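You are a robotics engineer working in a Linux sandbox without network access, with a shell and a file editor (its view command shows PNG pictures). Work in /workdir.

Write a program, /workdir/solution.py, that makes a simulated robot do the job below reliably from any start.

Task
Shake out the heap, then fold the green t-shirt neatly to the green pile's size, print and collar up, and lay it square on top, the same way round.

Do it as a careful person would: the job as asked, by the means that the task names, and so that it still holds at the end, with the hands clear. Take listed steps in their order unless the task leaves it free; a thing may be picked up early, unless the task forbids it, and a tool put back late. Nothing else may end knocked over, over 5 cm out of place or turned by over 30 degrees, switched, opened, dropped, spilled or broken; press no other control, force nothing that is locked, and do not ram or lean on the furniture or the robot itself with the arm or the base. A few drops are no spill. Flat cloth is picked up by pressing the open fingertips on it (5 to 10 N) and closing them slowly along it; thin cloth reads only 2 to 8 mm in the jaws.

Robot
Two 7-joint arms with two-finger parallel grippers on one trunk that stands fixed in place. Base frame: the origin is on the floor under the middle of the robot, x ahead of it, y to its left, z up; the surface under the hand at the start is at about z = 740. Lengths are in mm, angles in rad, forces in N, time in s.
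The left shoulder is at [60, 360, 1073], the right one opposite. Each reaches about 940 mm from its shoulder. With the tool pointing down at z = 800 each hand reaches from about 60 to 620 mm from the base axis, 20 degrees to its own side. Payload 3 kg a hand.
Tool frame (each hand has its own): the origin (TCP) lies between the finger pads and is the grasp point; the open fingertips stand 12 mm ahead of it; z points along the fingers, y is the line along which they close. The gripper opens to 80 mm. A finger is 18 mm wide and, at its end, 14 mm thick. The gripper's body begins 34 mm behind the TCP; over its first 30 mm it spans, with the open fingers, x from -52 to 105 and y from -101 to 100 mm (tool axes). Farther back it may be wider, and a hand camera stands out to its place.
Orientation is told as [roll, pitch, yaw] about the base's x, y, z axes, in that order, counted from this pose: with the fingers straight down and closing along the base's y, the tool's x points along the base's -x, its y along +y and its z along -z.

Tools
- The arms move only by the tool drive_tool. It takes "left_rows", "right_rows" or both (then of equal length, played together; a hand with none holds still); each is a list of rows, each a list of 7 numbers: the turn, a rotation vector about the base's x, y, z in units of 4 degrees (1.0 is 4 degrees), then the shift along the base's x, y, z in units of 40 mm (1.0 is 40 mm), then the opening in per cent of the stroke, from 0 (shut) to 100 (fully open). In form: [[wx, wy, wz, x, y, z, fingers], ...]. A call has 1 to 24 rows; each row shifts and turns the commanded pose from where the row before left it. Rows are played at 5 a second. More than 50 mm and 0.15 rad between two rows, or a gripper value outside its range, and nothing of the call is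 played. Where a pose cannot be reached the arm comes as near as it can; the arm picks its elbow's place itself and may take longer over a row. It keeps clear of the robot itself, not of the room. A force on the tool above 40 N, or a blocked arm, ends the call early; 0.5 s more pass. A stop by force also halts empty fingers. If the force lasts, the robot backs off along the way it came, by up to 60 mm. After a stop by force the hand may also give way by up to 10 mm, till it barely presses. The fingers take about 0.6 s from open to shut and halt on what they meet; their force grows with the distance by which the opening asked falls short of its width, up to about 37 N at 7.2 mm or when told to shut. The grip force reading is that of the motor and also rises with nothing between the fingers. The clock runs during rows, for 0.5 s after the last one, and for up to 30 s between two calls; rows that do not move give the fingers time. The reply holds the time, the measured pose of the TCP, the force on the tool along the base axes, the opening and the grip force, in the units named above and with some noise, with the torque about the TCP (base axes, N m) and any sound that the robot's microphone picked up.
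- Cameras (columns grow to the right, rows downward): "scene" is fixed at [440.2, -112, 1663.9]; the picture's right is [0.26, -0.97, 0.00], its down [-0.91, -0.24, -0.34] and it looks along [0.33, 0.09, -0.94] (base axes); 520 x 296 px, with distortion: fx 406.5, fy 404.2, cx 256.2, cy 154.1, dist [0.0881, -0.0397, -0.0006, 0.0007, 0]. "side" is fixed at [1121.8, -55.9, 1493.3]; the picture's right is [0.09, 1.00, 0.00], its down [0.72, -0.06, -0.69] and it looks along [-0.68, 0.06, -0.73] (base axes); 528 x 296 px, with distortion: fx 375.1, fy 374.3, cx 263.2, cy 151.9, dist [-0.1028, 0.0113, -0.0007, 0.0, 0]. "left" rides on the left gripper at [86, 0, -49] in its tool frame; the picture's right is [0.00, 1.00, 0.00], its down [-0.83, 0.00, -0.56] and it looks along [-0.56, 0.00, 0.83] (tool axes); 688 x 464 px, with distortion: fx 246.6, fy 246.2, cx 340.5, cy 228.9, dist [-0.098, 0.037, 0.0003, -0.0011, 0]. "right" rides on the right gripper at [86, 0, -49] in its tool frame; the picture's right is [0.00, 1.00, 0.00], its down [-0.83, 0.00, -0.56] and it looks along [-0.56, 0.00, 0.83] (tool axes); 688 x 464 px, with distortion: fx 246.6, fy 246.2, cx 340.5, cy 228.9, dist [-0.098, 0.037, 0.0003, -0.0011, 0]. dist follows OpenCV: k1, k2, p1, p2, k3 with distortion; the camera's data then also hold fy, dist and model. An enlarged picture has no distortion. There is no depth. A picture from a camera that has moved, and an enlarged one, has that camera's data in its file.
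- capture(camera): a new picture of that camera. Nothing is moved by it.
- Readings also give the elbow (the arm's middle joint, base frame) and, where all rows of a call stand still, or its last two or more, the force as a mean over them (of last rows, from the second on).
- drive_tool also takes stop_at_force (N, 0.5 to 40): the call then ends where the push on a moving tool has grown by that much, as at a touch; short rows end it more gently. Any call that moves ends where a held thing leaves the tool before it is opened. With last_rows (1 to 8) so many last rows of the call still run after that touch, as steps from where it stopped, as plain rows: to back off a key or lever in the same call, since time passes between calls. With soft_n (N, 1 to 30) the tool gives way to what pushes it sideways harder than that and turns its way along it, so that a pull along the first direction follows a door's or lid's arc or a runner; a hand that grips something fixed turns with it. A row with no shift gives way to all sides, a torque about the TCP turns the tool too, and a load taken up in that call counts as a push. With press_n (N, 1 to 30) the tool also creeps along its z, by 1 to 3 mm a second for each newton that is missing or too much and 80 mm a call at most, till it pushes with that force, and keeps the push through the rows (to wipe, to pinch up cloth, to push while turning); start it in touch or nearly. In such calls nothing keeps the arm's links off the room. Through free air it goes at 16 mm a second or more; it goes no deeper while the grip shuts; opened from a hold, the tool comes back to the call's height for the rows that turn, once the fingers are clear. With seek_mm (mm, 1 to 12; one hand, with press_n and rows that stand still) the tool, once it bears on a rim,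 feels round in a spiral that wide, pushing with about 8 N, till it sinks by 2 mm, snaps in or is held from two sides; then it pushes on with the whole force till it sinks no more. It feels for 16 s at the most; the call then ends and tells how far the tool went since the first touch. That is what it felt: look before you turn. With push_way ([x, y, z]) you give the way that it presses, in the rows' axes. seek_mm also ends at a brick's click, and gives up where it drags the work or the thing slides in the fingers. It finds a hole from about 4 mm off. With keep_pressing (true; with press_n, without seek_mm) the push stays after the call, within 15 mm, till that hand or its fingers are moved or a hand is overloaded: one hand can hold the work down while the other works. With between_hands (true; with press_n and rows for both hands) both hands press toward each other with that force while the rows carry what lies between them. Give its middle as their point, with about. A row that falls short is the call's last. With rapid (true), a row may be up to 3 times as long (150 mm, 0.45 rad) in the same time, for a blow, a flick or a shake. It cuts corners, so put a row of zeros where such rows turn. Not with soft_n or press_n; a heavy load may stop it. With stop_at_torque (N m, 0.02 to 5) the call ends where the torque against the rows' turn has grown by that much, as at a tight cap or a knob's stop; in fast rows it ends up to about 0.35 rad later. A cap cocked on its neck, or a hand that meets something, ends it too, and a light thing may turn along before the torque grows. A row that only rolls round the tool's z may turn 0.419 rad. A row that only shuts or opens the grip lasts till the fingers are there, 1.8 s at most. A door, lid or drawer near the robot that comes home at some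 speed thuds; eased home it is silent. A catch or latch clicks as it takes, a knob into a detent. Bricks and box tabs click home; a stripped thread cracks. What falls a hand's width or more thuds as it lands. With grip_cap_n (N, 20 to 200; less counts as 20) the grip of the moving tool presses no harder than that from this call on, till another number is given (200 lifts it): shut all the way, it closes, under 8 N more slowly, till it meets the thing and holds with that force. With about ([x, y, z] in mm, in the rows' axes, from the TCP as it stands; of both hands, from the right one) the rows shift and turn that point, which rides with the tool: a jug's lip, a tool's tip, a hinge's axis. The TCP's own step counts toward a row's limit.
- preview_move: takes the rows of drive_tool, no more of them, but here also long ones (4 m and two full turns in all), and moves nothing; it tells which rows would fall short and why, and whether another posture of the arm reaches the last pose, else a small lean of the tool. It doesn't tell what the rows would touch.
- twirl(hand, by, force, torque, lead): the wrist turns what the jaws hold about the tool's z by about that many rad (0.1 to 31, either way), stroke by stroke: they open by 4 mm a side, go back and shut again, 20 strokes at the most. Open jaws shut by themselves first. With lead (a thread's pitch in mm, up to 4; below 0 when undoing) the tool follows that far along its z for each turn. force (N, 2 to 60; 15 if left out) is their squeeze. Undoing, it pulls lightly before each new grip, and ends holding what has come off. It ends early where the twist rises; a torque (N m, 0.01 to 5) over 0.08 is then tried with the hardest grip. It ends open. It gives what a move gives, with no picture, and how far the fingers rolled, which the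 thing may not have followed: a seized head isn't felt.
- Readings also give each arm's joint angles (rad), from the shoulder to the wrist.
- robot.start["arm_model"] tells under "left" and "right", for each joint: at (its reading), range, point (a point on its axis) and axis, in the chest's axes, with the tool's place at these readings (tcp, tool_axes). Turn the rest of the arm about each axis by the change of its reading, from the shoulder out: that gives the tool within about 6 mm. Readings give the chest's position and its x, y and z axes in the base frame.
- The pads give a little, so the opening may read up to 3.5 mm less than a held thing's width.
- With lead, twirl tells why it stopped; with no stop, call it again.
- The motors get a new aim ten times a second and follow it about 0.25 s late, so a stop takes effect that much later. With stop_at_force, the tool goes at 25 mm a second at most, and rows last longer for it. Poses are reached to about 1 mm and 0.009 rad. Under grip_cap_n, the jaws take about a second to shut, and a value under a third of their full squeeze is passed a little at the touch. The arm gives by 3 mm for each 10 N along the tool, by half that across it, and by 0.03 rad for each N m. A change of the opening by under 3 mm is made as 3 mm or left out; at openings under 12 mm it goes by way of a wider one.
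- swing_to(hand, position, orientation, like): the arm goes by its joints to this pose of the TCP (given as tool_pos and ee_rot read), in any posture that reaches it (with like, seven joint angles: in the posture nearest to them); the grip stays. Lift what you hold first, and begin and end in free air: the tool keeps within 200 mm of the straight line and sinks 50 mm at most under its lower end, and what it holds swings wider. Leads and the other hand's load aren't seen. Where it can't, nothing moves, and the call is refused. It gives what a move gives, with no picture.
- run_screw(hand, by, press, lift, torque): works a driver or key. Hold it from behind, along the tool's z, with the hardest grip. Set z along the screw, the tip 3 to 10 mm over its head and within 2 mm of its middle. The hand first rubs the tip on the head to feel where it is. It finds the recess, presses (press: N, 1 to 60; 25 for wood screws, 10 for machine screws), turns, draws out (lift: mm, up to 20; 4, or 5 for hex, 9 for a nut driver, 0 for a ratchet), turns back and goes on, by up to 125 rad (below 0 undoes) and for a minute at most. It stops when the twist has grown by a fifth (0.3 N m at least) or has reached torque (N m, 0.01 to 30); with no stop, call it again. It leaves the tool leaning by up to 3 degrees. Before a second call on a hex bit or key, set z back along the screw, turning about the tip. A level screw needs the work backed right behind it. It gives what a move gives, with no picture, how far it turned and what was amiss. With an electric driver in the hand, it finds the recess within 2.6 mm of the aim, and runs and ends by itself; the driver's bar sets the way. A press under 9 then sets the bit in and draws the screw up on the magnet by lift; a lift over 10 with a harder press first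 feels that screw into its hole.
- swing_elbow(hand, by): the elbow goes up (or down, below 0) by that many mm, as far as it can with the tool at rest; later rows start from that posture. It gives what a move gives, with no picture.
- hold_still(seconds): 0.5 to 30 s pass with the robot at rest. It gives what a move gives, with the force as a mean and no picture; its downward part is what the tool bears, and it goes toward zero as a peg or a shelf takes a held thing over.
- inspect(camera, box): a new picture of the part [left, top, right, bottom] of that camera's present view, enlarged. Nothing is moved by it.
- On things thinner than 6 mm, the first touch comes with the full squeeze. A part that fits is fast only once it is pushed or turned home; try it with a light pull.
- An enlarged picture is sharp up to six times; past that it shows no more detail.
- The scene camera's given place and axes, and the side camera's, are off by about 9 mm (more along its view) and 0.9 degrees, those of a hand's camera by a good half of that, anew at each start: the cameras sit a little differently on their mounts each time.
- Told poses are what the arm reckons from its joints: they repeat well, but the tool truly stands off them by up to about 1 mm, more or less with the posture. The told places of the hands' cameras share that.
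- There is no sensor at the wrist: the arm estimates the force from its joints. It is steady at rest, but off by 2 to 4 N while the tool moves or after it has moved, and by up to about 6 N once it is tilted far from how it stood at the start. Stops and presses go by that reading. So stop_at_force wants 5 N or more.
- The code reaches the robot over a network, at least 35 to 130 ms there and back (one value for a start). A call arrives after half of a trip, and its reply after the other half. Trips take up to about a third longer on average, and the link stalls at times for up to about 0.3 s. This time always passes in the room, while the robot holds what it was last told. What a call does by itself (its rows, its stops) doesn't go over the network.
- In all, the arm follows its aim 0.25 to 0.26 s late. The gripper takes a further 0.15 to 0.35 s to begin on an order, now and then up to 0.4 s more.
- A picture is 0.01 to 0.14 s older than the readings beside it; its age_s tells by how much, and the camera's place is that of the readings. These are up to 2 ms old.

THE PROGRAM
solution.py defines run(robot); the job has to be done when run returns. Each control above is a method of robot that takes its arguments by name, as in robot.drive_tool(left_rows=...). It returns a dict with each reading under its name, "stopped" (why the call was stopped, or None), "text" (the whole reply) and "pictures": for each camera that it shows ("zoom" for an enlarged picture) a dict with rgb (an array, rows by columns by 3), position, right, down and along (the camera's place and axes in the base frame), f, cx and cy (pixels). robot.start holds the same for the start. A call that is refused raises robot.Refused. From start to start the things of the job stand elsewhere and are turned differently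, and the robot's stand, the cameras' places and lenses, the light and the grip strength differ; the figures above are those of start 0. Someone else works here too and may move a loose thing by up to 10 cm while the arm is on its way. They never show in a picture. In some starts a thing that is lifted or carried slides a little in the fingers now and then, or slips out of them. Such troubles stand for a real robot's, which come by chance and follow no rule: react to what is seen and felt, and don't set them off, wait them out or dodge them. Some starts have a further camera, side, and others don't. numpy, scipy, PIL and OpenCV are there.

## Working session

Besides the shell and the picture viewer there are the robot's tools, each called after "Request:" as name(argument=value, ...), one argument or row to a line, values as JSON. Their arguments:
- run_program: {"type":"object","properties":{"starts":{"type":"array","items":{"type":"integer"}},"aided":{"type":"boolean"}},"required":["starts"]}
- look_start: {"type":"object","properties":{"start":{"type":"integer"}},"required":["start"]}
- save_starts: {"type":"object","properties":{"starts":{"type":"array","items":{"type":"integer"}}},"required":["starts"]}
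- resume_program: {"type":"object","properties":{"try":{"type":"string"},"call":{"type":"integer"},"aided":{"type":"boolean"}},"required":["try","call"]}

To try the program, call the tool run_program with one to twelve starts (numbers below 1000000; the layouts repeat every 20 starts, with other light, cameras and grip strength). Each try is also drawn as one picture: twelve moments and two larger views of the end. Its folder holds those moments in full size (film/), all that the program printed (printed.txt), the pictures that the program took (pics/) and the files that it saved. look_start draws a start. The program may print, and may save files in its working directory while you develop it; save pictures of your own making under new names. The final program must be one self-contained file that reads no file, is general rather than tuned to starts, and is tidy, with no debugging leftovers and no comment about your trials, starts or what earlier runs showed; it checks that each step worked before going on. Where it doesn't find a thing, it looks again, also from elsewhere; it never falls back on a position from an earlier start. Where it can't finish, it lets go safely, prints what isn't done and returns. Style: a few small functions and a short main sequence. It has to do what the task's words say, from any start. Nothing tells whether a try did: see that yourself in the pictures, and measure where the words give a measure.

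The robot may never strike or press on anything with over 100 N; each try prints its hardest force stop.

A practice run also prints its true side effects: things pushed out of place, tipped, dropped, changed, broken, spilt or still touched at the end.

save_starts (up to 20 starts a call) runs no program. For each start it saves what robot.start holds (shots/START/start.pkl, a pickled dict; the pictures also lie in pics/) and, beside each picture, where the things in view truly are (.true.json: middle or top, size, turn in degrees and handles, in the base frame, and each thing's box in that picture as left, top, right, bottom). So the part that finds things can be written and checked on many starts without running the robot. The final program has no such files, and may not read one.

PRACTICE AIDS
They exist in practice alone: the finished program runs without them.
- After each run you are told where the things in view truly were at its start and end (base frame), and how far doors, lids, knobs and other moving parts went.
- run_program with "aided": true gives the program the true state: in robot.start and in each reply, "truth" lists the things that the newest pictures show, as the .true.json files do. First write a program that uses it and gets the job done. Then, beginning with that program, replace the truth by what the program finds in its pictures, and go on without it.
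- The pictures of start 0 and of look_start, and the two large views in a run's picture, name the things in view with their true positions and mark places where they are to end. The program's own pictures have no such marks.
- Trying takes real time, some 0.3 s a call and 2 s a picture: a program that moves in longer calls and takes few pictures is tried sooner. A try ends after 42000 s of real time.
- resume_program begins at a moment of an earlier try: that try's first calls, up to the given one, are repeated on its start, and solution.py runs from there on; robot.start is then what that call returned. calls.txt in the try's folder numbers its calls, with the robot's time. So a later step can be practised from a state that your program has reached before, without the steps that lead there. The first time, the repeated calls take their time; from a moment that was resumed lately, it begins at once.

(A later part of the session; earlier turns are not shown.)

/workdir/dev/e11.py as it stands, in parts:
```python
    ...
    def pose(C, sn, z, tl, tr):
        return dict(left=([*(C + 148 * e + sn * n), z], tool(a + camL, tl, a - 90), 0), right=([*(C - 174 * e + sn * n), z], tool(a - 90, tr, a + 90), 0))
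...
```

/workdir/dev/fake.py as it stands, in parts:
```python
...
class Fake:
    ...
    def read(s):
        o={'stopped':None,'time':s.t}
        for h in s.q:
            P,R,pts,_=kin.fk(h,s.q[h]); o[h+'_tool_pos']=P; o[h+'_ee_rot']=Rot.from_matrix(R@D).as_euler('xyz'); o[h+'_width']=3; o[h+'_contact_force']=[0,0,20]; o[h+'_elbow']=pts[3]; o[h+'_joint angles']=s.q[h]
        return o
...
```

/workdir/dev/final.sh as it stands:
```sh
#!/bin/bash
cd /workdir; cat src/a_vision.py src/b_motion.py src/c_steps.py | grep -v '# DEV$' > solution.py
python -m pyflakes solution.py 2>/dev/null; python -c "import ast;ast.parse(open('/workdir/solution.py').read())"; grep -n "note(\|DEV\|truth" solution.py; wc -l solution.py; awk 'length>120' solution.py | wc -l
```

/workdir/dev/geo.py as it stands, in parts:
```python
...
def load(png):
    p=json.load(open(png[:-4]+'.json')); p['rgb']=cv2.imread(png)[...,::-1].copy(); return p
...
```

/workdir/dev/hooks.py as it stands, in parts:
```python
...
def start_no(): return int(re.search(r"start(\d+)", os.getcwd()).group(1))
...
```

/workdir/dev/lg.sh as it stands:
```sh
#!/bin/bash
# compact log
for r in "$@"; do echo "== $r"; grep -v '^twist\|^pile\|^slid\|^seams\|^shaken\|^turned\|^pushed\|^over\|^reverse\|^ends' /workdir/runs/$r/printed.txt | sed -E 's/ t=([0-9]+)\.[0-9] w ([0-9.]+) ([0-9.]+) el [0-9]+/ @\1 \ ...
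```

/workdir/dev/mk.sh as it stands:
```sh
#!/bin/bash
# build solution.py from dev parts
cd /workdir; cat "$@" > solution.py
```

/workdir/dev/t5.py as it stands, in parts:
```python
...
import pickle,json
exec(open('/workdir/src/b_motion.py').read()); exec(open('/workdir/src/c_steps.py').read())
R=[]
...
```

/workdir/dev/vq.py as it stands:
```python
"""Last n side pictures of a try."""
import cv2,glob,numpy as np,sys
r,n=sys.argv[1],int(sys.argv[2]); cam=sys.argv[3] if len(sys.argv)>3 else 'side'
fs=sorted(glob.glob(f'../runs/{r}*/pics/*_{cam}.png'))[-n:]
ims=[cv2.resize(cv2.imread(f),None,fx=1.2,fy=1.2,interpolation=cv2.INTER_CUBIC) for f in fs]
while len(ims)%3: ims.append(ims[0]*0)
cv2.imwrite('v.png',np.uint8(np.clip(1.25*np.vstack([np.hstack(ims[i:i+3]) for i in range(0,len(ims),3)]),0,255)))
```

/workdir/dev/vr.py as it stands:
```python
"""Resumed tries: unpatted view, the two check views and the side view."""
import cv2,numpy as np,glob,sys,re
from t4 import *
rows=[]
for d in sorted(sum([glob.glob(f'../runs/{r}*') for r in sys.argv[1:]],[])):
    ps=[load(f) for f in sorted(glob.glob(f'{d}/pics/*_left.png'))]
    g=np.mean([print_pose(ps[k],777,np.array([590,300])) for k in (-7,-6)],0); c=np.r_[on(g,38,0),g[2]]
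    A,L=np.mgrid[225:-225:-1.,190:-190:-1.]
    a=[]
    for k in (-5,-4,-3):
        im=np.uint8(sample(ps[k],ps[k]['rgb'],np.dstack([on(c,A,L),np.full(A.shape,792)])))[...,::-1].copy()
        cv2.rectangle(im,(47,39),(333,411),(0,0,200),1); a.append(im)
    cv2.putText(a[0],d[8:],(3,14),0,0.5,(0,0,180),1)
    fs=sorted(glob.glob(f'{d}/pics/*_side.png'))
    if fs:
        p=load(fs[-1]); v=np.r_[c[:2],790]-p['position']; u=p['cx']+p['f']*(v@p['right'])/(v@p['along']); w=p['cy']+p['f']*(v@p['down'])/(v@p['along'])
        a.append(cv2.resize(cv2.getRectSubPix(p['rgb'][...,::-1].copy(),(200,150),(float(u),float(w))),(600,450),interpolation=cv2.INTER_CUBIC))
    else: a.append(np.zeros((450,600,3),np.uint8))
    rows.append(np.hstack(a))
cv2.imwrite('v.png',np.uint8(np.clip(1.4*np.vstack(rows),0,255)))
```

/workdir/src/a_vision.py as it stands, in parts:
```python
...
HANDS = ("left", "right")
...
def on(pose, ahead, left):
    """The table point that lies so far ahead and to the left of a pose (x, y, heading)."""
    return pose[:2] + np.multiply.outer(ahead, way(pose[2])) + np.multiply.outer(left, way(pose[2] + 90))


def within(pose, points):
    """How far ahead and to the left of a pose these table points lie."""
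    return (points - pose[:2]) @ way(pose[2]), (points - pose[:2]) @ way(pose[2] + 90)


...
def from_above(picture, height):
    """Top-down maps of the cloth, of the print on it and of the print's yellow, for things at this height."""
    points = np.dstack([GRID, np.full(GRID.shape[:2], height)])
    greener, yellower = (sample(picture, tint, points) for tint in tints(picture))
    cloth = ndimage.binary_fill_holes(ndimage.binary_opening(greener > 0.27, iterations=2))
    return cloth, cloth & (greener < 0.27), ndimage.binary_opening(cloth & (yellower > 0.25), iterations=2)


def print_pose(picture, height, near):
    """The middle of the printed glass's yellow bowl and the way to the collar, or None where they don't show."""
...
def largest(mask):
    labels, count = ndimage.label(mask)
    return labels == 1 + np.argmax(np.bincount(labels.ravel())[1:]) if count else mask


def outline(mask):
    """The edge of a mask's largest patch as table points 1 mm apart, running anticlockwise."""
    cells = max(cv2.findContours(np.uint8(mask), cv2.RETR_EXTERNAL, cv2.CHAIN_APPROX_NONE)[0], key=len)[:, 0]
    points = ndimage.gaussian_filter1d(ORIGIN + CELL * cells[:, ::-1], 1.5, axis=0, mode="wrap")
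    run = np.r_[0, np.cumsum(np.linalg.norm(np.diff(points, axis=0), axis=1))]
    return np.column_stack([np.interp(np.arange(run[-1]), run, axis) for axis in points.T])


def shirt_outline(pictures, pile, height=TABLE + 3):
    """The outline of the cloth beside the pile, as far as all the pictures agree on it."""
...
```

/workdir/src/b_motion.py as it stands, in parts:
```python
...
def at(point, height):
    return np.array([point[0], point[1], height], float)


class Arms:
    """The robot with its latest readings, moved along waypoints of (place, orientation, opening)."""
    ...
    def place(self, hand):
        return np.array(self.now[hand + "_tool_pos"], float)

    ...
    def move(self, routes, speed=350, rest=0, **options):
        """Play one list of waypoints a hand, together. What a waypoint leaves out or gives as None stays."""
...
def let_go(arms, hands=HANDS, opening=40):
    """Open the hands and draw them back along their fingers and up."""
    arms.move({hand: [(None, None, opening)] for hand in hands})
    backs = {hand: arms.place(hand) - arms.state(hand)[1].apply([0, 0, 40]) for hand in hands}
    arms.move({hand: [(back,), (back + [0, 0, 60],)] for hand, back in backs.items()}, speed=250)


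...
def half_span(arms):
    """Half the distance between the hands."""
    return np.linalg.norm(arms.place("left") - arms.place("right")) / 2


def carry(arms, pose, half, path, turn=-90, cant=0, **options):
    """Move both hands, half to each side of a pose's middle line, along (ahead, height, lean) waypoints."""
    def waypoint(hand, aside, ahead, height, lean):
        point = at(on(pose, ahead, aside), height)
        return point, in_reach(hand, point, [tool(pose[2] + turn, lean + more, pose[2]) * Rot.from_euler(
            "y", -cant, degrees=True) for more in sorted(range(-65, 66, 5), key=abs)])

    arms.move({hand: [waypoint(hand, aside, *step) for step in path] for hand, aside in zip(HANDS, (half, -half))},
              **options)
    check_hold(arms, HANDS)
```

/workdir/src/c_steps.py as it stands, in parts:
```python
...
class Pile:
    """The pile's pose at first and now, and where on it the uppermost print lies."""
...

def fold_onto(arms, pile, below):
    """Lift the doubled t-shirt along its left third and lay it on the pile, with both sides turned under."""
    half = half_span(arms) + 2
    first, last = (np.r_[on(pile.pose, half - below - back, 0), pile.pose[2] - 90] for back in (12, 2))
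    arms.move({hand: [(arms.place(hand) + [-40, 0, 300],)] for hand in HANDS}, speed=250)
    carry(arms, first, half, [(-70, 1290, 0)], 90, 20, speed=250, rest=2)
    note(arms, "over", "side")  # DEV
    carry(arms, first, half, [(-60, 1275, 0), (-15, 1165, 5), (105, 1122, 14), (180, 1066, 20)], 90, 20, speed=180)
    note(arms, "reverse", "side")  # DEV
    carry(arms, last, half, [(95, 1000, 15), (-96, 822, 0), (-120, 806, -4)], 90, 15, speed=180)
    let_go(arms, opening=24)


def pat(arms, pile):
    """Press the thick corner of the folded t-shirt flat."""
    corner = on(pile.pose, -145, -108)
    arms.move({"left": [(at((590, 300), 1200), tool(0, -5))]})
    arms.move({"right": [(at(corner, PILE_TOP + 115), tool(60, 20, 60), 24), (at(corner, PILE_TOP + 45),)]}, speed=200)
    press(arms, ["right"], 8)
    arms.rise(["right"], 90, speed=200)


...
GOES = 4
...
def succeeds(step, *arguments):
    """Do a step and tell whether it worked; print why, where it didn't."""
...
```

Request:
resume_program(
  try="082_start219",
  call=101,
)

```text
start 219: the program ran to its end; ended at 217 s after 20 calls; force stops 0; side effects: staff pile was pushed out of place; staff tee is still touched; picture: runs/084_start219/film.png
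truly, at the start (base frame, mm): green t-shirt middle [698.0, -233.0, 784.0], its own corners (two of the hem, then the upper outer ends) [[792.0, -225.0, 743.0], [688.0, -251.0, 742.0], [779.0, -108.0, 752.0], [767.0, -292.0, 741.0]], the middle of its top edge [589.0, -201.0, 744.0], 12% lying open; folded green t-shirt middle [710.0, 288.0, 769.0], turned -89.0 degrees; folded green t-shirt middle [716.0, 281.0, 749.0], turned -92.0 degrees
truly, at the end (base frame, mm): green t-shirt middle [522.0, 317.0, 1111.0], its own corners (two of the hem, then the upper outer ends) [[532.0, 448.0, 1171.0], [547.0, 443.0, 925.0], [556.0, 366.0, 802.0], [505.0, 380.0, 1091.0]], the middle of its top edge [563.0, 497.0, 1156.0], 7% lying open
.4]
v t=210.2 w 6.3 3.4 el 371
5 26 [0.0, -4.8, -2.8] [3.7, 5.4, 0.9]
v t=211.8 w 6.3 3.4 el 370
0 16 [0.2, -1.2, -2.0] [2.1, 0.7, -1.7]
v t=213.4 w 6.3 3.4 el 370
5 -10 [-1.0, -4.3, 2.1] [1.1, 1.9, -2.8]
v t=215.2 w 6.3 3.4 el 372
0 0 [-2.0, -0.1, -1.6] [1.2, 0.5, -2.1]
v t=216.9 w 6.3 3.4 el 371
```

```bash
cd /workdir/dev; grep '\[' ../runs/084*/printed.txt; python vq.py 084 9
```

```text
0 0 [-0.2, -2.7, -0.6] [0.4, 1.0, -1.7]
5 0 [-0.8, -3.3, -1.7] [2.6, 2.8, -1.6]
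10 0 [-1.3, -8.4, -1.8] [3.4, 9.0, -2.7]
5 8 [-0.1, -4.3, -2.4] [3.3, 4.8, -0.8]
5 16 [-0.3, -3.9, -2.2] [2.2, 4.5, -1.4]
5 26 [0.0, -4.8, -2.8] [3.7, 5.4, 0.9]
0 16 [0.2, -1.2, -2.0] [2.1, 0.7, -1.7]
5 -10 [-1.0, -4.3, 2.1] [1.1, 1.9, -2.8]
0 0 [-2.0, -0.1, -1.6] [1.2, 0.5, -2.1]
```

View /workdir/dev/v.png

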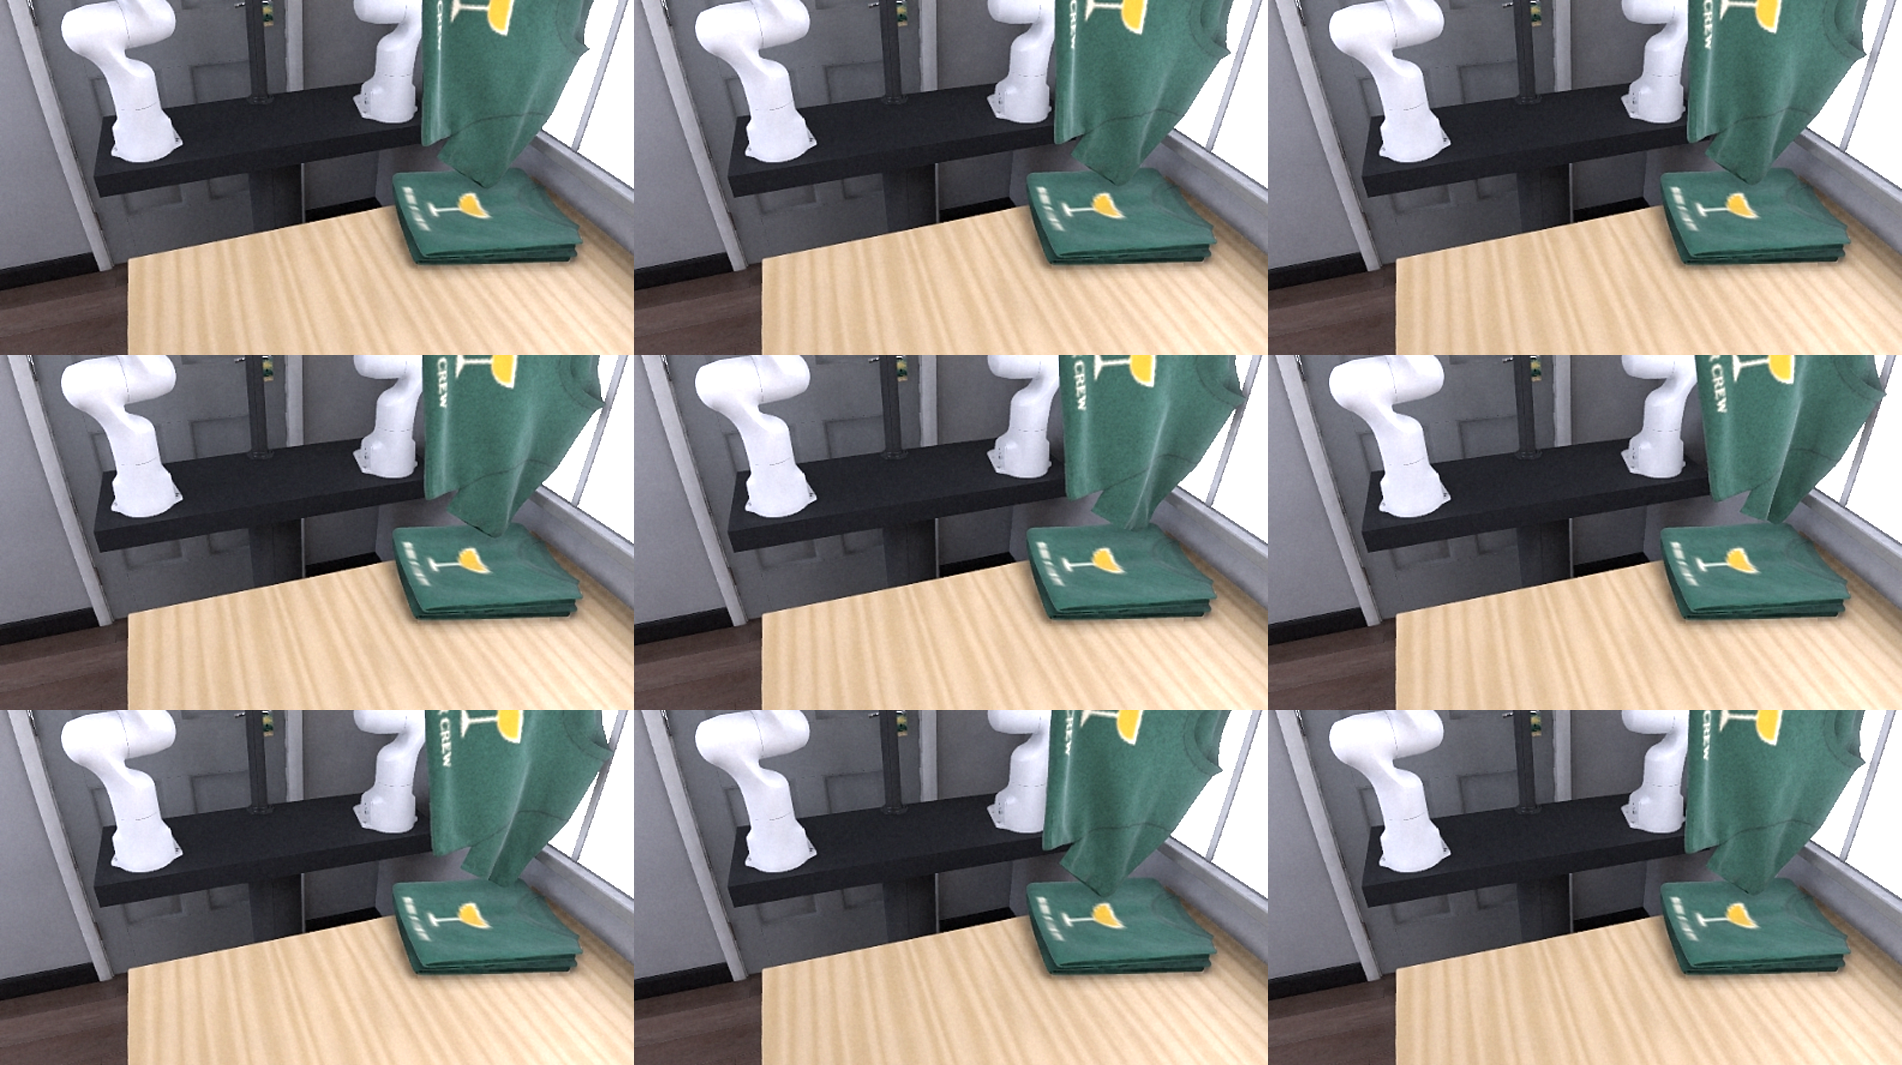

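```bash
cd /workdir && python - <<'EOF'
def edit(p,*pairs):
    s=open(p).read()
    for a,b in pairs:
        assert s.count(a)==1,a
        s=s.replace(a,b)
    open(p,'w').write(s)
edit('src/b_motion.py',("def carry(arms, pose, half, path, turn=-90, cant=0, **options):","def carry(arms, pose, half, path, turn=-90, cant=0, slope=0, **options):"),
("        point = at(on(pose, ahead, aside), height)\n","        point = at(on(pose, ahead, aside), height + slope * aside)\n"))
s=open('src/c_steps.py').read()
i,j=s.index("def fold_onto"),s.index("def pat(")
s=s[:i]+'''def fold_onto(arms, pile, below):
    """Lift the doubled t-shirt along its left third and lay it on the pile, with both sides turned under.

    While it hangs it is held taut and a little higher at the collar's end, which keeps its lower edge from curling.
    """
    half, taut = half_span(arms) + 2, dict(turn=90, cant=20, slope=0.06)
    first, last = (np.r_[on(pile.pose, half - below - back, 0), pile.pose[2] - 90] for back in (8, 2))
    arms.move({hand: [(arms.place(hand) + [-40, 0, 300],)] for hand in HANDS}, speed=250)
    carry(arms, first, half + 5, [(-70, 1290, 0)], speed=250, rest=2, **taut)
    carry(arms, first, half + 5, [(-60, 1275, 0), (-15, 1165, 5), (105, 1122, 14), (180, 1066, 20)], speed=180, **taut)
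    carry(arms, last, half, [(95, 1000, 15), (-96, 822, 0), (-120, 806, -4)], turn=90, cant=15, speed=180)
    let_go(arms, opening=24)


'''+s[j:]
open('src/c_steps.py','w').write(s)
EOF
cat > dev/r2.py <<'EOF'


def run(robot):
    arms, pile = Arms(robot), Pile()
    *pose, fold = {219: (594, 324, 76, 146), 217: (590, 320, 80, 145), 202: (595, 320, 80, 143), 204: (592, 322, 78, 162), 224: (583, 314, 82, 142)}[start_no()]
    pile.pose = pile.home = np.array(pose, float)
    fold_onto(arms, pile, (217 + fold) / 2 - 14)
    pat(arms, pile)
    succeeds(check_fold, arms, pile)
    print("POSE", *pose)
    print(" " * 2200)
EOF
bash dev/mk.sh src/a_vision.py src/b_motion.py src/c_steps.py dev/hooks.py dev/r2.py
cd dev; python - <<'EOF'
s=open('vr.py').read()
s=s.replace("g=np.mean([print_pose(ps[k],777,np.array([590,300])) for k in (-7,-6)],0); c=np.r_[on(g,38,0),g[2]]","c=np.array(re.search(r'POSE (.*)',open(d+'/printed.txt').read()).group(1).split(),float); print(d[8:],re.search(r'top .*',open(d+'/printed.txt').read()).group(0))").replace("(-5,-4,-3)","(-2,-1)")
open('vr.py','w').write(s)
from t4 import *
d='../runs/082_start217/pics/'
ps=[load(d+f) for f in ('113_left.png','115_left.png')]
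g=np.mean([print_pose(p,777,np.array([590,300])) for p in ps],0); c=np.r_[on(g,38,0),g[2]]; print(c)
for f in ('118_right.png','121_right.png'):
    p=load(d+f); gl=print_pose(p,746,np.array([695,-200])); a,l=within(gl,shirt_outline([p],c,746)); print(a.max(),[a[abs(l-k)<5].min() for k in (140,0,-140)])
ps=[load(d+f) for f in ('144_left.png','146_left.png')]
a,l=within(c,outline(largest(np.logical_and(*[from_above(p,787)[0] for p in ps])))); print(a.max(),a.min(),l.max(),l.min())
EOF
```

```text
[591.00809136 319.64878484  78.80053856]
212.60194759811912 [np.float64(-145.89904892109834), np.float64(-146.64581510575974), np.float64(-147.33858740824567)]
215.51562799022204 [np.float64(-146.12863812993797), np.float64(-145.44336424110207), np.float64(-146.14573810437943)]
174.72157703404358 -204.47437214220903 151.9549225390497 -136.92046614577094
```

Request:
resume_program(
  try="082_start219",
  call=101,
)

```text
start 219: the program ran to its end; ended at 232 s after 19 calls; force stops 0; side effects: staff pile was pushed out of place; picture: runs/085_start219/film.png
truly, at the start (base frame, mm): green t-shirt middle [698.0, -233.0, 784.0], its own corners (two of the hem, then the upper outer ends) [[792.0, -225.0, 743.0], [688.0, -251.0, 742.0], [779.0, -108.0, 752.0], [767.0, -292.0, 741.0]], the middle of its top edge [589.0, -201.0, 744.0], 12% lying open; folded green t-shirt middle [710.0, 288.0, 769.0], turned -89.0 degrees; folded green t-shirt middle [716.0, 281.0, 749.0], turned -92.0 degrees
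truly, at the end (base frame, mm): green t-shirt middle [587.0, 313.0, 791.0], its own corners (two of the hem, then the upper outer ends) [[603.0, 441.0, 781.0], [658.0, 429.0, 788.0], [567.0, 391.0, 780.0], [658.0, 354.0, 788.0]], the middle of its top edge [635.0, 489.0, 781.0], 28% lying open
top [-28.   5.   1. 807.] reach [ 182. -188.  144. -127.]
folded t=231.8 w 80.0 80.0 el 354
POSE 594 324 76
```

```bash
cd /workdir/dev; python vr.py 085
```

```text
085_start219 top [-28.   5.   1. 807.] reach [ 182. -188.  144. -127.]
```

View /workdir/dev/v.png

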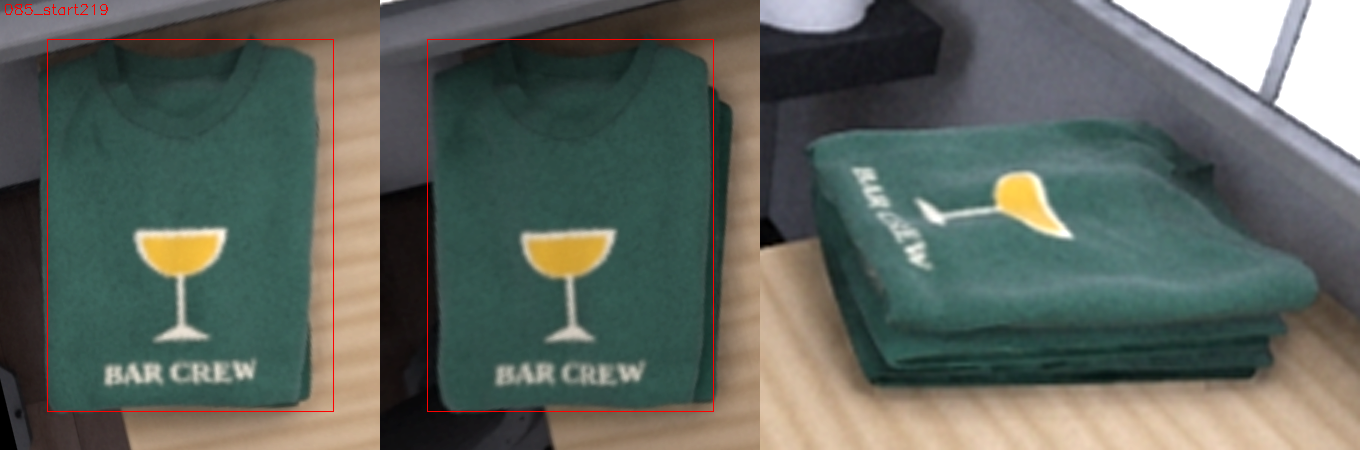

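```bash
cd /workdir && python - <<'EOF'
def edit(p,*pairs):
    s=open(p).read()
    for a,b in pairs:
        assert s.count(a)==1,a
        s=s.replace(a,b)
    open(p,'w').write(s)
edit('src/c_steps.py',("    first, last = (np.r_[on(pile.pose, half - below - back, 0), pile.pose[2] - 90] for back in (8, 2))\n",
"    first = np.r_[on(pile.pose, half - below - 20, 0), pile.pose[2] - 85]\n    last = np.r_[on(pile.pose, half - below - 3, 0), pile.pose[2] - 90]\n"),
("(-15, 1165, 5), (105, 1122, 14), (180, 1066, 20)","(-10, 1165, 5), (120, 1122, 14), (198, 1068, 20)"))
edit('dev/r2.py',("217: (590, 320, 80, 145)","217: (591, 319.6, 78.8, 146)"))
EOF
bash dev/mk.sh src/a_vision.py src/b_motion.py src/c_steps.py dev/hooks.py dev/r2.py
```

```text
(no output)
```

Request:
resume_program(
  try="082_start219",
  call=101,
)

```text
start 219: the program ran to its end; ended at 232 s after 19 calls; force stops 0; side effects: staff pile was pushed out of place; picture: runs/086_start219/film.png
truly, at the start (base frame, mm): green t-shirt middle [698.0, -233.0, 784.0], its own corners (two of the hem, then the upper outer ends) [[792.0, -225.0, 743.0], [688.0, -251.0, 742.0], [779.0, -108.0, 752.0], [767.0, -292.0, 741.0]], the middle of its top edge [589.0, -201.0, 744.0], 12% lying open; folded green t-shirt middle [710.0, 288.0, 769.0], turned -89.0 degrees; folded green t-shirt middle [716.0, 281.0, 749.0], turned -92.0 degrees
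truly, at the end (base frame, mm): green t-shirt middle [592.0, 311.0, 790.0], its own corners (two of the hem, then the upper outer ends) [[602.0, 441.0, 781.0], [671.0, 420.0, 789.0], [559.0, 375.0, 780.0], [657.0, 355.0, 788.0]], the middle of its top edge [633.0, 490.0, 781.0], 29% lying open
top [-27.   7.   4. 807.] reach [ 179. -188.  145. -133.]
folded t=231.3 w 80.0 80.0 el 353
POSE 594 324 76
```

Request:
resume_program(
  try="082_start217",
  call=102,
)

```text
start 217: the program ran to its end; ended at 231 s after 19 calls; force stops 0; side effects: staff pile was pushed out of place; picture: runs/087_start217/film.png
truly, at the start (base frame, mm): green t-shirt middle [682.0, -187.0, 784.0], its own corners (two of the hem, then the upper outer ends) [[588.0, -195.0, 743.0], [692.0, -169.0, 742.0], [601.0, -313.0, 752.0], [613.0, -128.0, 741.0]], the middle of its top edge [791.0, -219.0, 744.0], 12% lying open
truly, at the end (base frame, mm): green t-shirt middle [585.0, 298.0, 790.0], its own corners (two of the hem, then the upper outer ends) [[585.0, 440.0, 787.0], [665.0, 412.0, 783.0], [541.0, 354.0, 780.0], [634.0, 346.0, 788.0]], the middle of its top edge [619.0, 479.0, 781.0], 29% lying open
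top [-36.   3.   4. 807.] reach [ 176. -198.  151. -144.]
folded t=230.6 w 79.9 79.9 el 353
POSE 591 319.6 78.8
```

```bash
cd /workdir/dev; python vr.py 086 087
```

```text
086_start219 top [-27.   7.   4. 807.] reach [ 179. -188.  145. -133.]
087_start217 top [-36.   3.   4. 807.] reach [ 176. -198.  151. -144.]
```

View /workdir/dev/v.png

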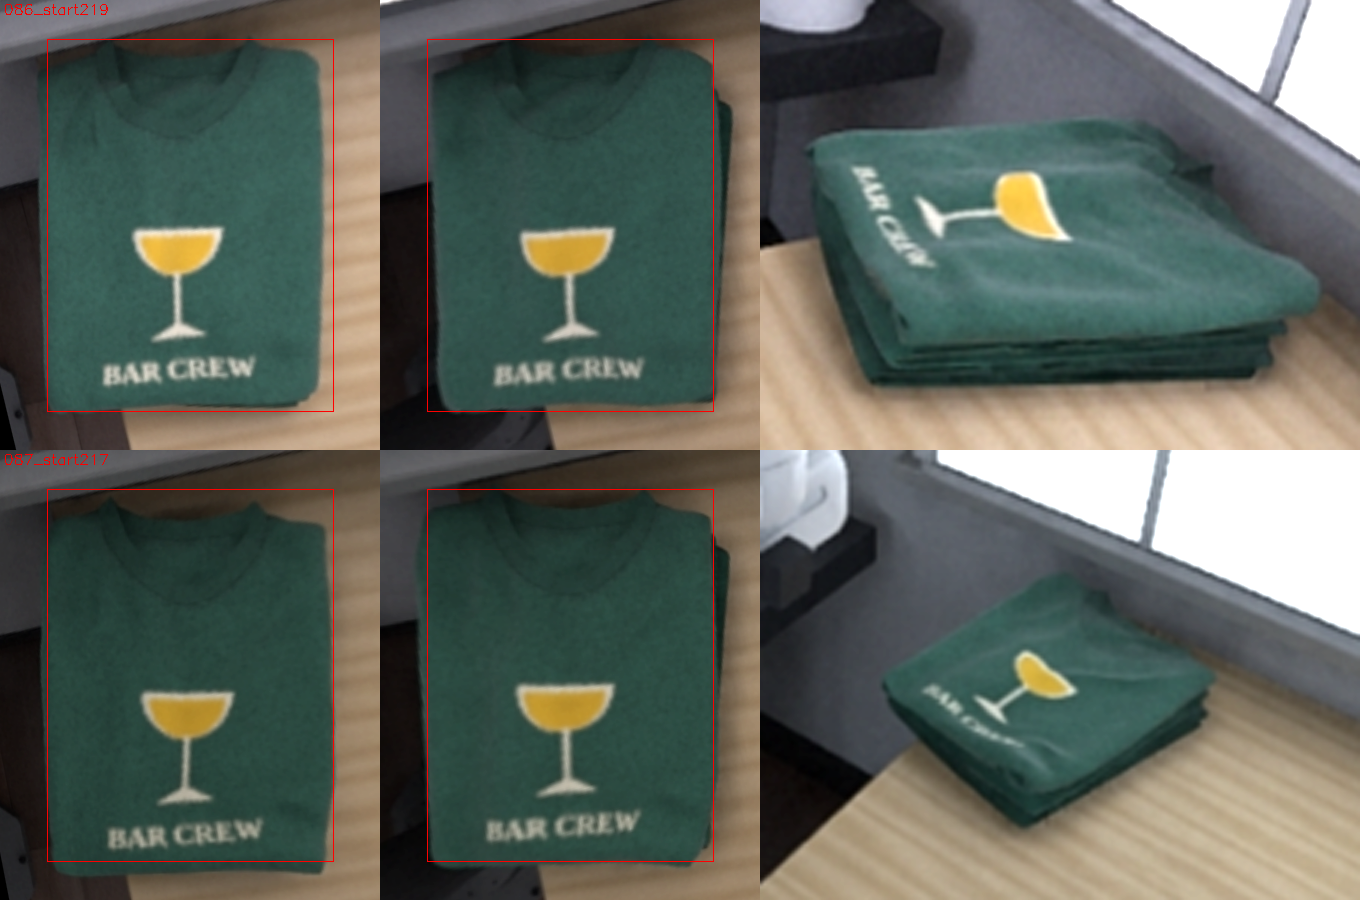

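```bash
cd /workdir && python - <<'EOF'
def edit(p,*pairs):
    s=open(p).read()
    for a,b in pairs:
        assert s.count(a)==1,a
        s=s.replace(a,b)
    open(p,'w').write(s)
edit('src/b_motion.py',("cant=0, slope=0,","cant=0, skew=0, slope=0,"),
("at(on(pose, ahead, aside), height + slope * aside)","at(on(pose, ahead + skew * aside, aside), height + slope * aside)"))
edit('src/c_steps.py',("    first = np.r_[on(pile.pose, half - below - 20, 0), pile.pose[2] - 85]\n    last = np.r_[on(pile.pose, half - below - 3, 0), pile.pose[2] - 90]\n",
"    first, last = (np.r_[on(pile.pose, half - below - back, 0), pile.pose[2] - 90] for back in (7, 2))\n"),
("(120, 1122, 14), (198, 1068, 20)","(117, 1122, 14), (195, 1068, 20)"),
("cant=20, slope=0.06","cant=20, skew=-0.09, slope=0.06"))
EOF
bash dev/mk.sh src/a_vision.py src/b_motion.py src/c_steps.py dev/hooks.py dev/r2.py
```

```text
(no output)
```

Request:
resume_program(
  try="082_start219",
  call=101,
)

```text
start 219: the program ran to its end; ended at 233 s after 19 calls; force stops 0; side effects: staff pile was pushed out of place; picture: runs/088_start219/film.png
truly, at the start (base frame, mm): green t-shirt middle [698.0, -233.0, 784.0], its own corners (two of the hem, then the upper outer ends) [[792.0, -225.0, 743.0], [688.0, -251.0, 742.0], [779.0, -108.0, 752.0], [767.0, -292.0, 741.0]], the middle of its top edge [589.0, -201.0, 744.0], 12% lying open; folded green t-shirt middle [710.0, 288.0, 769.0], turned -89.0 degrees; folded green t-shirt middle [716.0, 281.0, 749.0], turned -92.0 degrees
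truly, at the end (base frame, mm): green t-shirt middle [592.0, 312.0, 791.0], its own corners (two of the hem, then the upper outer ends) [[602.0, 440.0, 781.0], [674.0, 422.0, 787.0], [561.0, 391.0, 780.0], [657.0, 354.0, 793.0]], the middle of its top edge [633.0, 492.0, 781.0], 29% lying open
top [-26.   6.   4. 807.] reach [ 181. -187.  143. -134.]
folded t=232.8 w 80.0 80.0 el 353
POSE 594 324 76
```

Request:
resume_program(
  try="082_start217",
  call=102,
)

```text
start 217: the program ran to its end; ended at 232 s after 19 calls; force stops 0; side effects: staff pile was pushed out of place; picture: runs/089_start217/film.png
truly, at the start (base frame, mm): green t-shirt middle [682.0, -187.0, 784.0], its own corners (two of the hem, then the upper outer ends) [[588.0, -195.0, 743.0], [692.0, -169.0, 742.0], [601.0, -313.0, 752.0], [613.0, -128.0, 741.0]], the middle of its top edge [791.0, -219.0, 744.0], 12% lying open
truly, at the end (base frame, mm): green t-shirt middle [584.0, 299.0, 790.0], its own corners (two of the hem, then the upper outer ends) [[584.0, 442.0, 785.0], [664.0, 413.0, 784.0], [543.0, 369.0, 780.0], [635.0, 346.0, 790.0]], the middle of its top edge [620.0, 479.0, 782.0], 29% lying open
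top [-36.   3.   2. 807.] reach [ 176. -198.  151. -140.]
folded t=231.9 w 79.9 79.9 el 354
POSE 591 319.6 78.8
```

```bash
cd /workdir/dev; python vr.py 088 089
```

```text
088_start219 top [-26.   6.   4. 807.] reach [ 181. -187.  143. -134.]
089_start217 top [-36.   3.   2. 807.] reach [ 176. -198.  151. -140.]
```

View /workdir/dev/v.png

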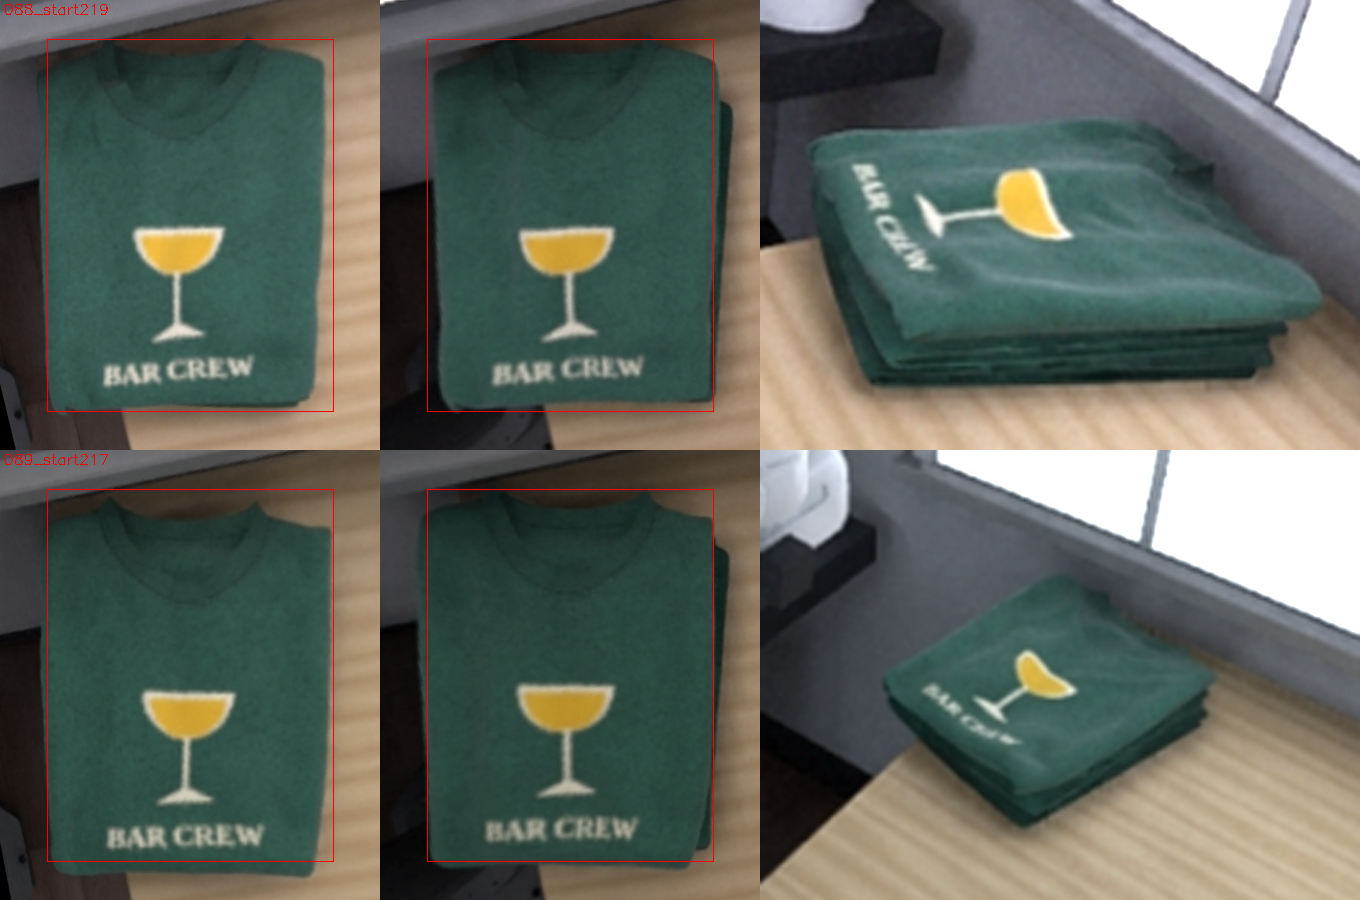

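```bash
cd /workdir && sed -i 's/skew=-0.09/skew=-0.13/; s/for back in (7, 2)/for back in (8, 2)/' src/c_steps.py && cat > dev/r3.py <<'EOF'


def run(robot):
    arms, pile = Arms(robot), Pile()
    pile.pose = pile.home = np.array([591, 319.6, 78.8])
    print("RESULT", any(succeeds(fold, arms, pile, go) for go in range(1, GOES)))
    print("POSE", *pile.pose)
    print(" " * 2200)
EOF
bash dev/mk.sh src/a_vision.py src/b_motion.py src/c_steps.py dev/hooks.py dev/r3.py
```

```text
(no output)
```

Request:
resume_program(
  try="082_start217",
  call=118,
)

```text
start 217: the program ran to its end; ended at 696 s after 273 calls; force stops 1, the hardest at 40 N; side effects: staff pile was pushed out of place; picture: runs/090_start217/film.png
truly, at the start (base frame, mm): green t-shirt middle [682.0, -187.0, 784.0], its own corners (two of the hem, then the upper outer ends) [[588.0, -195.0, 743.0], [692.0, -169.0, 742.0], [601.0, -313.0, 752.0], [613.0, -128.0, 741.0]], the middle of its top edge [791.0, -219.0, 744.0], 12% lying open
truly, at the end (base frame, mm): green t-shirt middle [588.0, 306.0, 791.0], its own corners (two of the hem, then the upper outer ends) [[592.0, 441.0, 781.0], [655.0, 428.0, 789.0], [557.0, 372.0, 780.0], [638.0, 348.0, 794.0]], the middle of its top edge [621.0, 486.0, 781.0], 28% lying open
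196.   12.] [ 215.  137. -142.]
halved t=647.6 w 79.9 79.9 el 341
twist -0.14 t=651.0 w 79.9 79.9 el 340
ends t=662.5 w 6.6 4.0 el 192
top [-33.   7.   4. 807.] reach [ 180. -195.  149. -141.]
folded t=695.6 w 79.9 79.9 el 352
RESULT True
POSE 590.8741167588968 319.56104354077405 78.88390049425092
```

```bash
cd /workdir/dev; bash lg.sh 090_start217; python vr.py 090
```

```text
== 090_start217

anywhere [514. 187.] @238 79.9,79.9
hang 472.0 @264 79.9,3.3
put @277 79.9,40.3
tip [771. -255.] -110 @291 79.9,79.9
hang 721.0 @306 79.9,5.6
tip [613. -52.] -76 @312 79.9,5.3
diag @325 3.6,5.3
area 165789 True @333 79.5,5.3
spread [0, 0] @344 79.5,79.9
spread [0, [[575.0, -89.0], [843.0, -370.0]]] @350 79.5,79.9
flat @375 2.6,4.3
fold: the print does not show
anywhere [551. -323.] @393 79.9,79.9
hang 599.0 @415 79.9,3.3
put @426 79.9,40.3
tip [604. -73.] -60 @440 79.9,79.9
hang 811.0 @459 79.9,4.6
tip [610. -88.] -102 @465 79.9,4.3
diag @481 4.0,4.3
area 230789 False @491 79.9,4.3
hang 822.0 @507 79.9,4.3
tip [634. -102.] -81 @513 79.9,4.0
fold: stopped in row 1 (left hand): the force on the tool passed its limit at 40 N (the readings are from after the stop); the commanded pose is now the measured one
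hang 825.0 @535 79.5,4.0
tip [656. -98.] -88 @541 79.5,4.0
diag @553 3.6,4.0
area 247891 True @562 79.9,4.0
spread [[[536.0, -89.0], [800.0, -399.0]], [[537.0, -90.0], [802.0, -399.0]]] @571 79.9,79.9
flat @597 2.3,4.3
flat [766. -142. 0.] [243. -225. 206.]
flat [767. -141. 1.] [242. -225. 203.]
halved [688. -197. 12.] [216. 136. -142.]
halved [689. -196. 12.] [215. 137. -142.]
halved @647 79.9,79.9
top [-33. 7. 4. 807.] reach [180. -195. 149. -141.]
folded @695 79.9,79.9
RESULT True
POSE 590.8741167588968 319.56104354077405 78.88390049425092
 

090_start217 top [-33.   7.   4. 807.] reach [ 180. -195.  149. -141.]
```

View /workdir/dev/v.png

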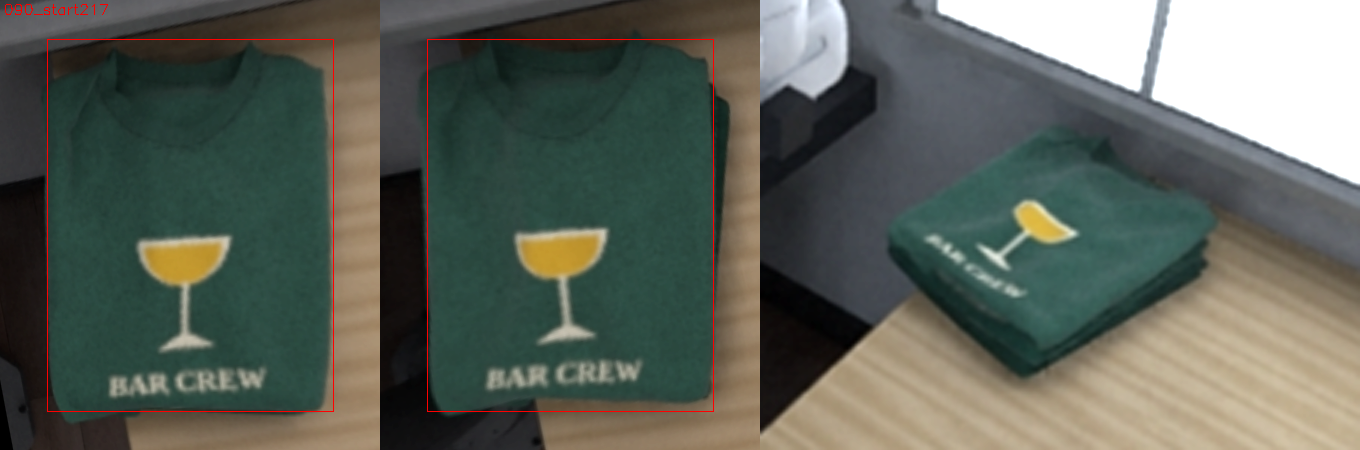

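```bash
cd /workdir && awk '$2>505 && $2<530' runs/090_start217/calls.txt | tr '\n' ';'; echo; awk '$2>533 && $2<555' runs/090_start217/calls.txt | tr '\n' ';'; echo; grep -B6 -A3 "^fold: stopped" runs/090_start217/printed.txt | cut -c1-110; grep "^tip\|^hang" runs/090_start217/printed.txt; ls runs/090_start217/pics | grep png | tr '\n' ' '
```

```text
283 506.4 s drive_tool;284 506.4 s capture;285 507.2 s drive_tool;286 507.2 s capture;287 507.3 s capture;288 509.4 s drive_tool;289 513.2 s drive_tool;290 513.2 s capture;291 515.2 s drive_tool;292 516.1 s drive_tool;293 517.3 s drive_tool;294 518.4 s drive_tool;295 519.5 s drive_tool;296 520.6 s drive_tool;297 522.0 s drive_tool;298 526.3 s drive_tool;
300 534.5 s drive_tool;301 534.5 s capture;302 535.3 s drive_tool;303 535.3 s capture;304 535.4 s capture;305 537.5 s drive_tool;306 541.2 s drive_tool;307 541.3 s capture;308 543.5 s drive_tool;309 544.4 s drive_tool;310 545.5 s drive_tool;311 546.7 s drive_tool;312 548.8 s drive_tool;313 550.2 s drive_tool;314 553.1 s drive_tool;315 553.1 s capture;
diag t=481.0 w 4.0 4.3 el 360
area 230789 False t=491.1 w 79.9 4.3 el 281
twist 0.74 t=499.9 w 79.9 4.3 el 338
twist 0.18 t=502.8 w 79.9 4.3 el 338
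hang 822.0 t=507.2 w 79.9 4.3 el 342
tip [ 634. -102.] -81 t=513.2 w 79.9 4.0 el 309
fold: stopped in row 1 (left hand): the force on the tool passed its limit at 40 N (the readings are from afte
twist 0.18 t=530.2 w 79.5 4.0 el 339
hang 825.0 t=535.3 w 79.5 4.0 el 344
tip [656. -98.] -88 t=541.2 w 79.5 4.0 el 311
hang 472.0 t=264.3 w 79.9 3.3 el 342
tip [ 771. -255.] -110 t=291.0 w 79.9 79.9 el 338
hang 721.0 t=306.5 w 79.9 5.6 el 342
tip [613. -52.] -76 t=312.5 w 79.9 5.3 el 309
hang 599.0 t=415.1 w 79.9 3.3 el 341
tip [604. -73.] -60 t=440.6 w 79.9 79.9 el 338
hang 811.0 t=459.1 w 79.9 4.6 el 341
tip [610. -88.] -102 t=465.1 w 79.9 4.3 el 309
hang 822.0 t=507.2 w 79.9 4.3 el 342
tip [ 634. -102.] -81 t=513.2 w 79.9 4.0 el 309
hang 825.0 t=535.3 w 79.5 4.0 el 344
tip [656. -98.] -88 t=541.2 w 79.5 4.0 el 311
156_right.png 169_left.png 172_left.png 173_side.png 179_side.png 182_left.png 184_left.png 187_right.png 189_right.png 191_left.png 192_side.png 200_left.png 202_left.png 203_side.png 207_left.png 215_side.png 221_left.png 225_right.png 227_right.png 229_side.png 231_right.png 234_right.png 236_side.png 247_side.png 251_right.png 253_right.png 260_right.png 272_left.png 274_left.png 275_side.png 281_side.png 283_left.png 285_left.png 288_right.png 291_right.png 293_left.png 294_side.png 302_left.png 304_left.png 305_side.png 309_left.png 317_side.png 323_left.png 330_left.png 332_left.png 333_side.png 336_left.png 348_left.png 350_left.png 351_side.png 354_left.png 363_side.png 368_left.png 372_right.png 374_right.png 376_side.png 388_side.png 392_right.png 394_right.png 408_left.png 410_left.png 414_right.png 416_right.png 418_side.png 438_left.png 440_left.png 442_side.png 443_scene.png 
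```

```bash
cd /workdir && python - <<'EOF'
p='src/b_motion.py'; s=open(p).read()
a='''    """Move both hands, half to each side of a pose's middle line, along (ahead, height, lean) waypoints."""'''
b='''    """Move both hands, half to each side of a pose's middle line, along (ahead, height, lean) waypoints.

    Skew and slope set the left hand ahead of the right one and above it, as shares of their distance.
    """'''
assert a in s; open(p,'w').write(s.replace(a,b))
EOF
bash dev/final.sh; rm -rf src_091; cp -r src src_091; sed -n '/^def fold_onto/,/^def pat/p' solution.py
```

```text
746 solution.py
0
def fold_onto(arms, pile, below):
    """Lift the doubled t-shirt along its left third and lay it on the pile, with both sides turned under.

    While it hangs it is held taut and a little higher at the collar's end, which keeps its lower edge from curling.
    """
    half, taut = half_span(arms) + 2, dict(turn=90, cant=20, skew=-0.13, slope=0.06)
    first, last = (np.r_[on(pile.pose, half - below - back, 0), pile.pose[2] - 90] for back in (8, 2))
    arms.move({hand: [(arms.place(hand) + [-40, 0, 300],)] for hand in HANDS}, speed=250)
    carry(arms, first, half + 5, [(-70, 1290, 0)], speed=250, rest=2, **taut)
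    carry(arms, first, half + 5, [(-60, 1275, 0), (-10, 1165, 5), (117, 1122, 14), (195, 1068, 20)], speed=180, **taut)
    carry(arms, last, half, [(95, 1000, 15), (-96, 822, 0), (-120, 806, -4)], turn=90, cant=15, speed=180)
    let_go(arms, opening=24)


def pat(arms, pile):
```

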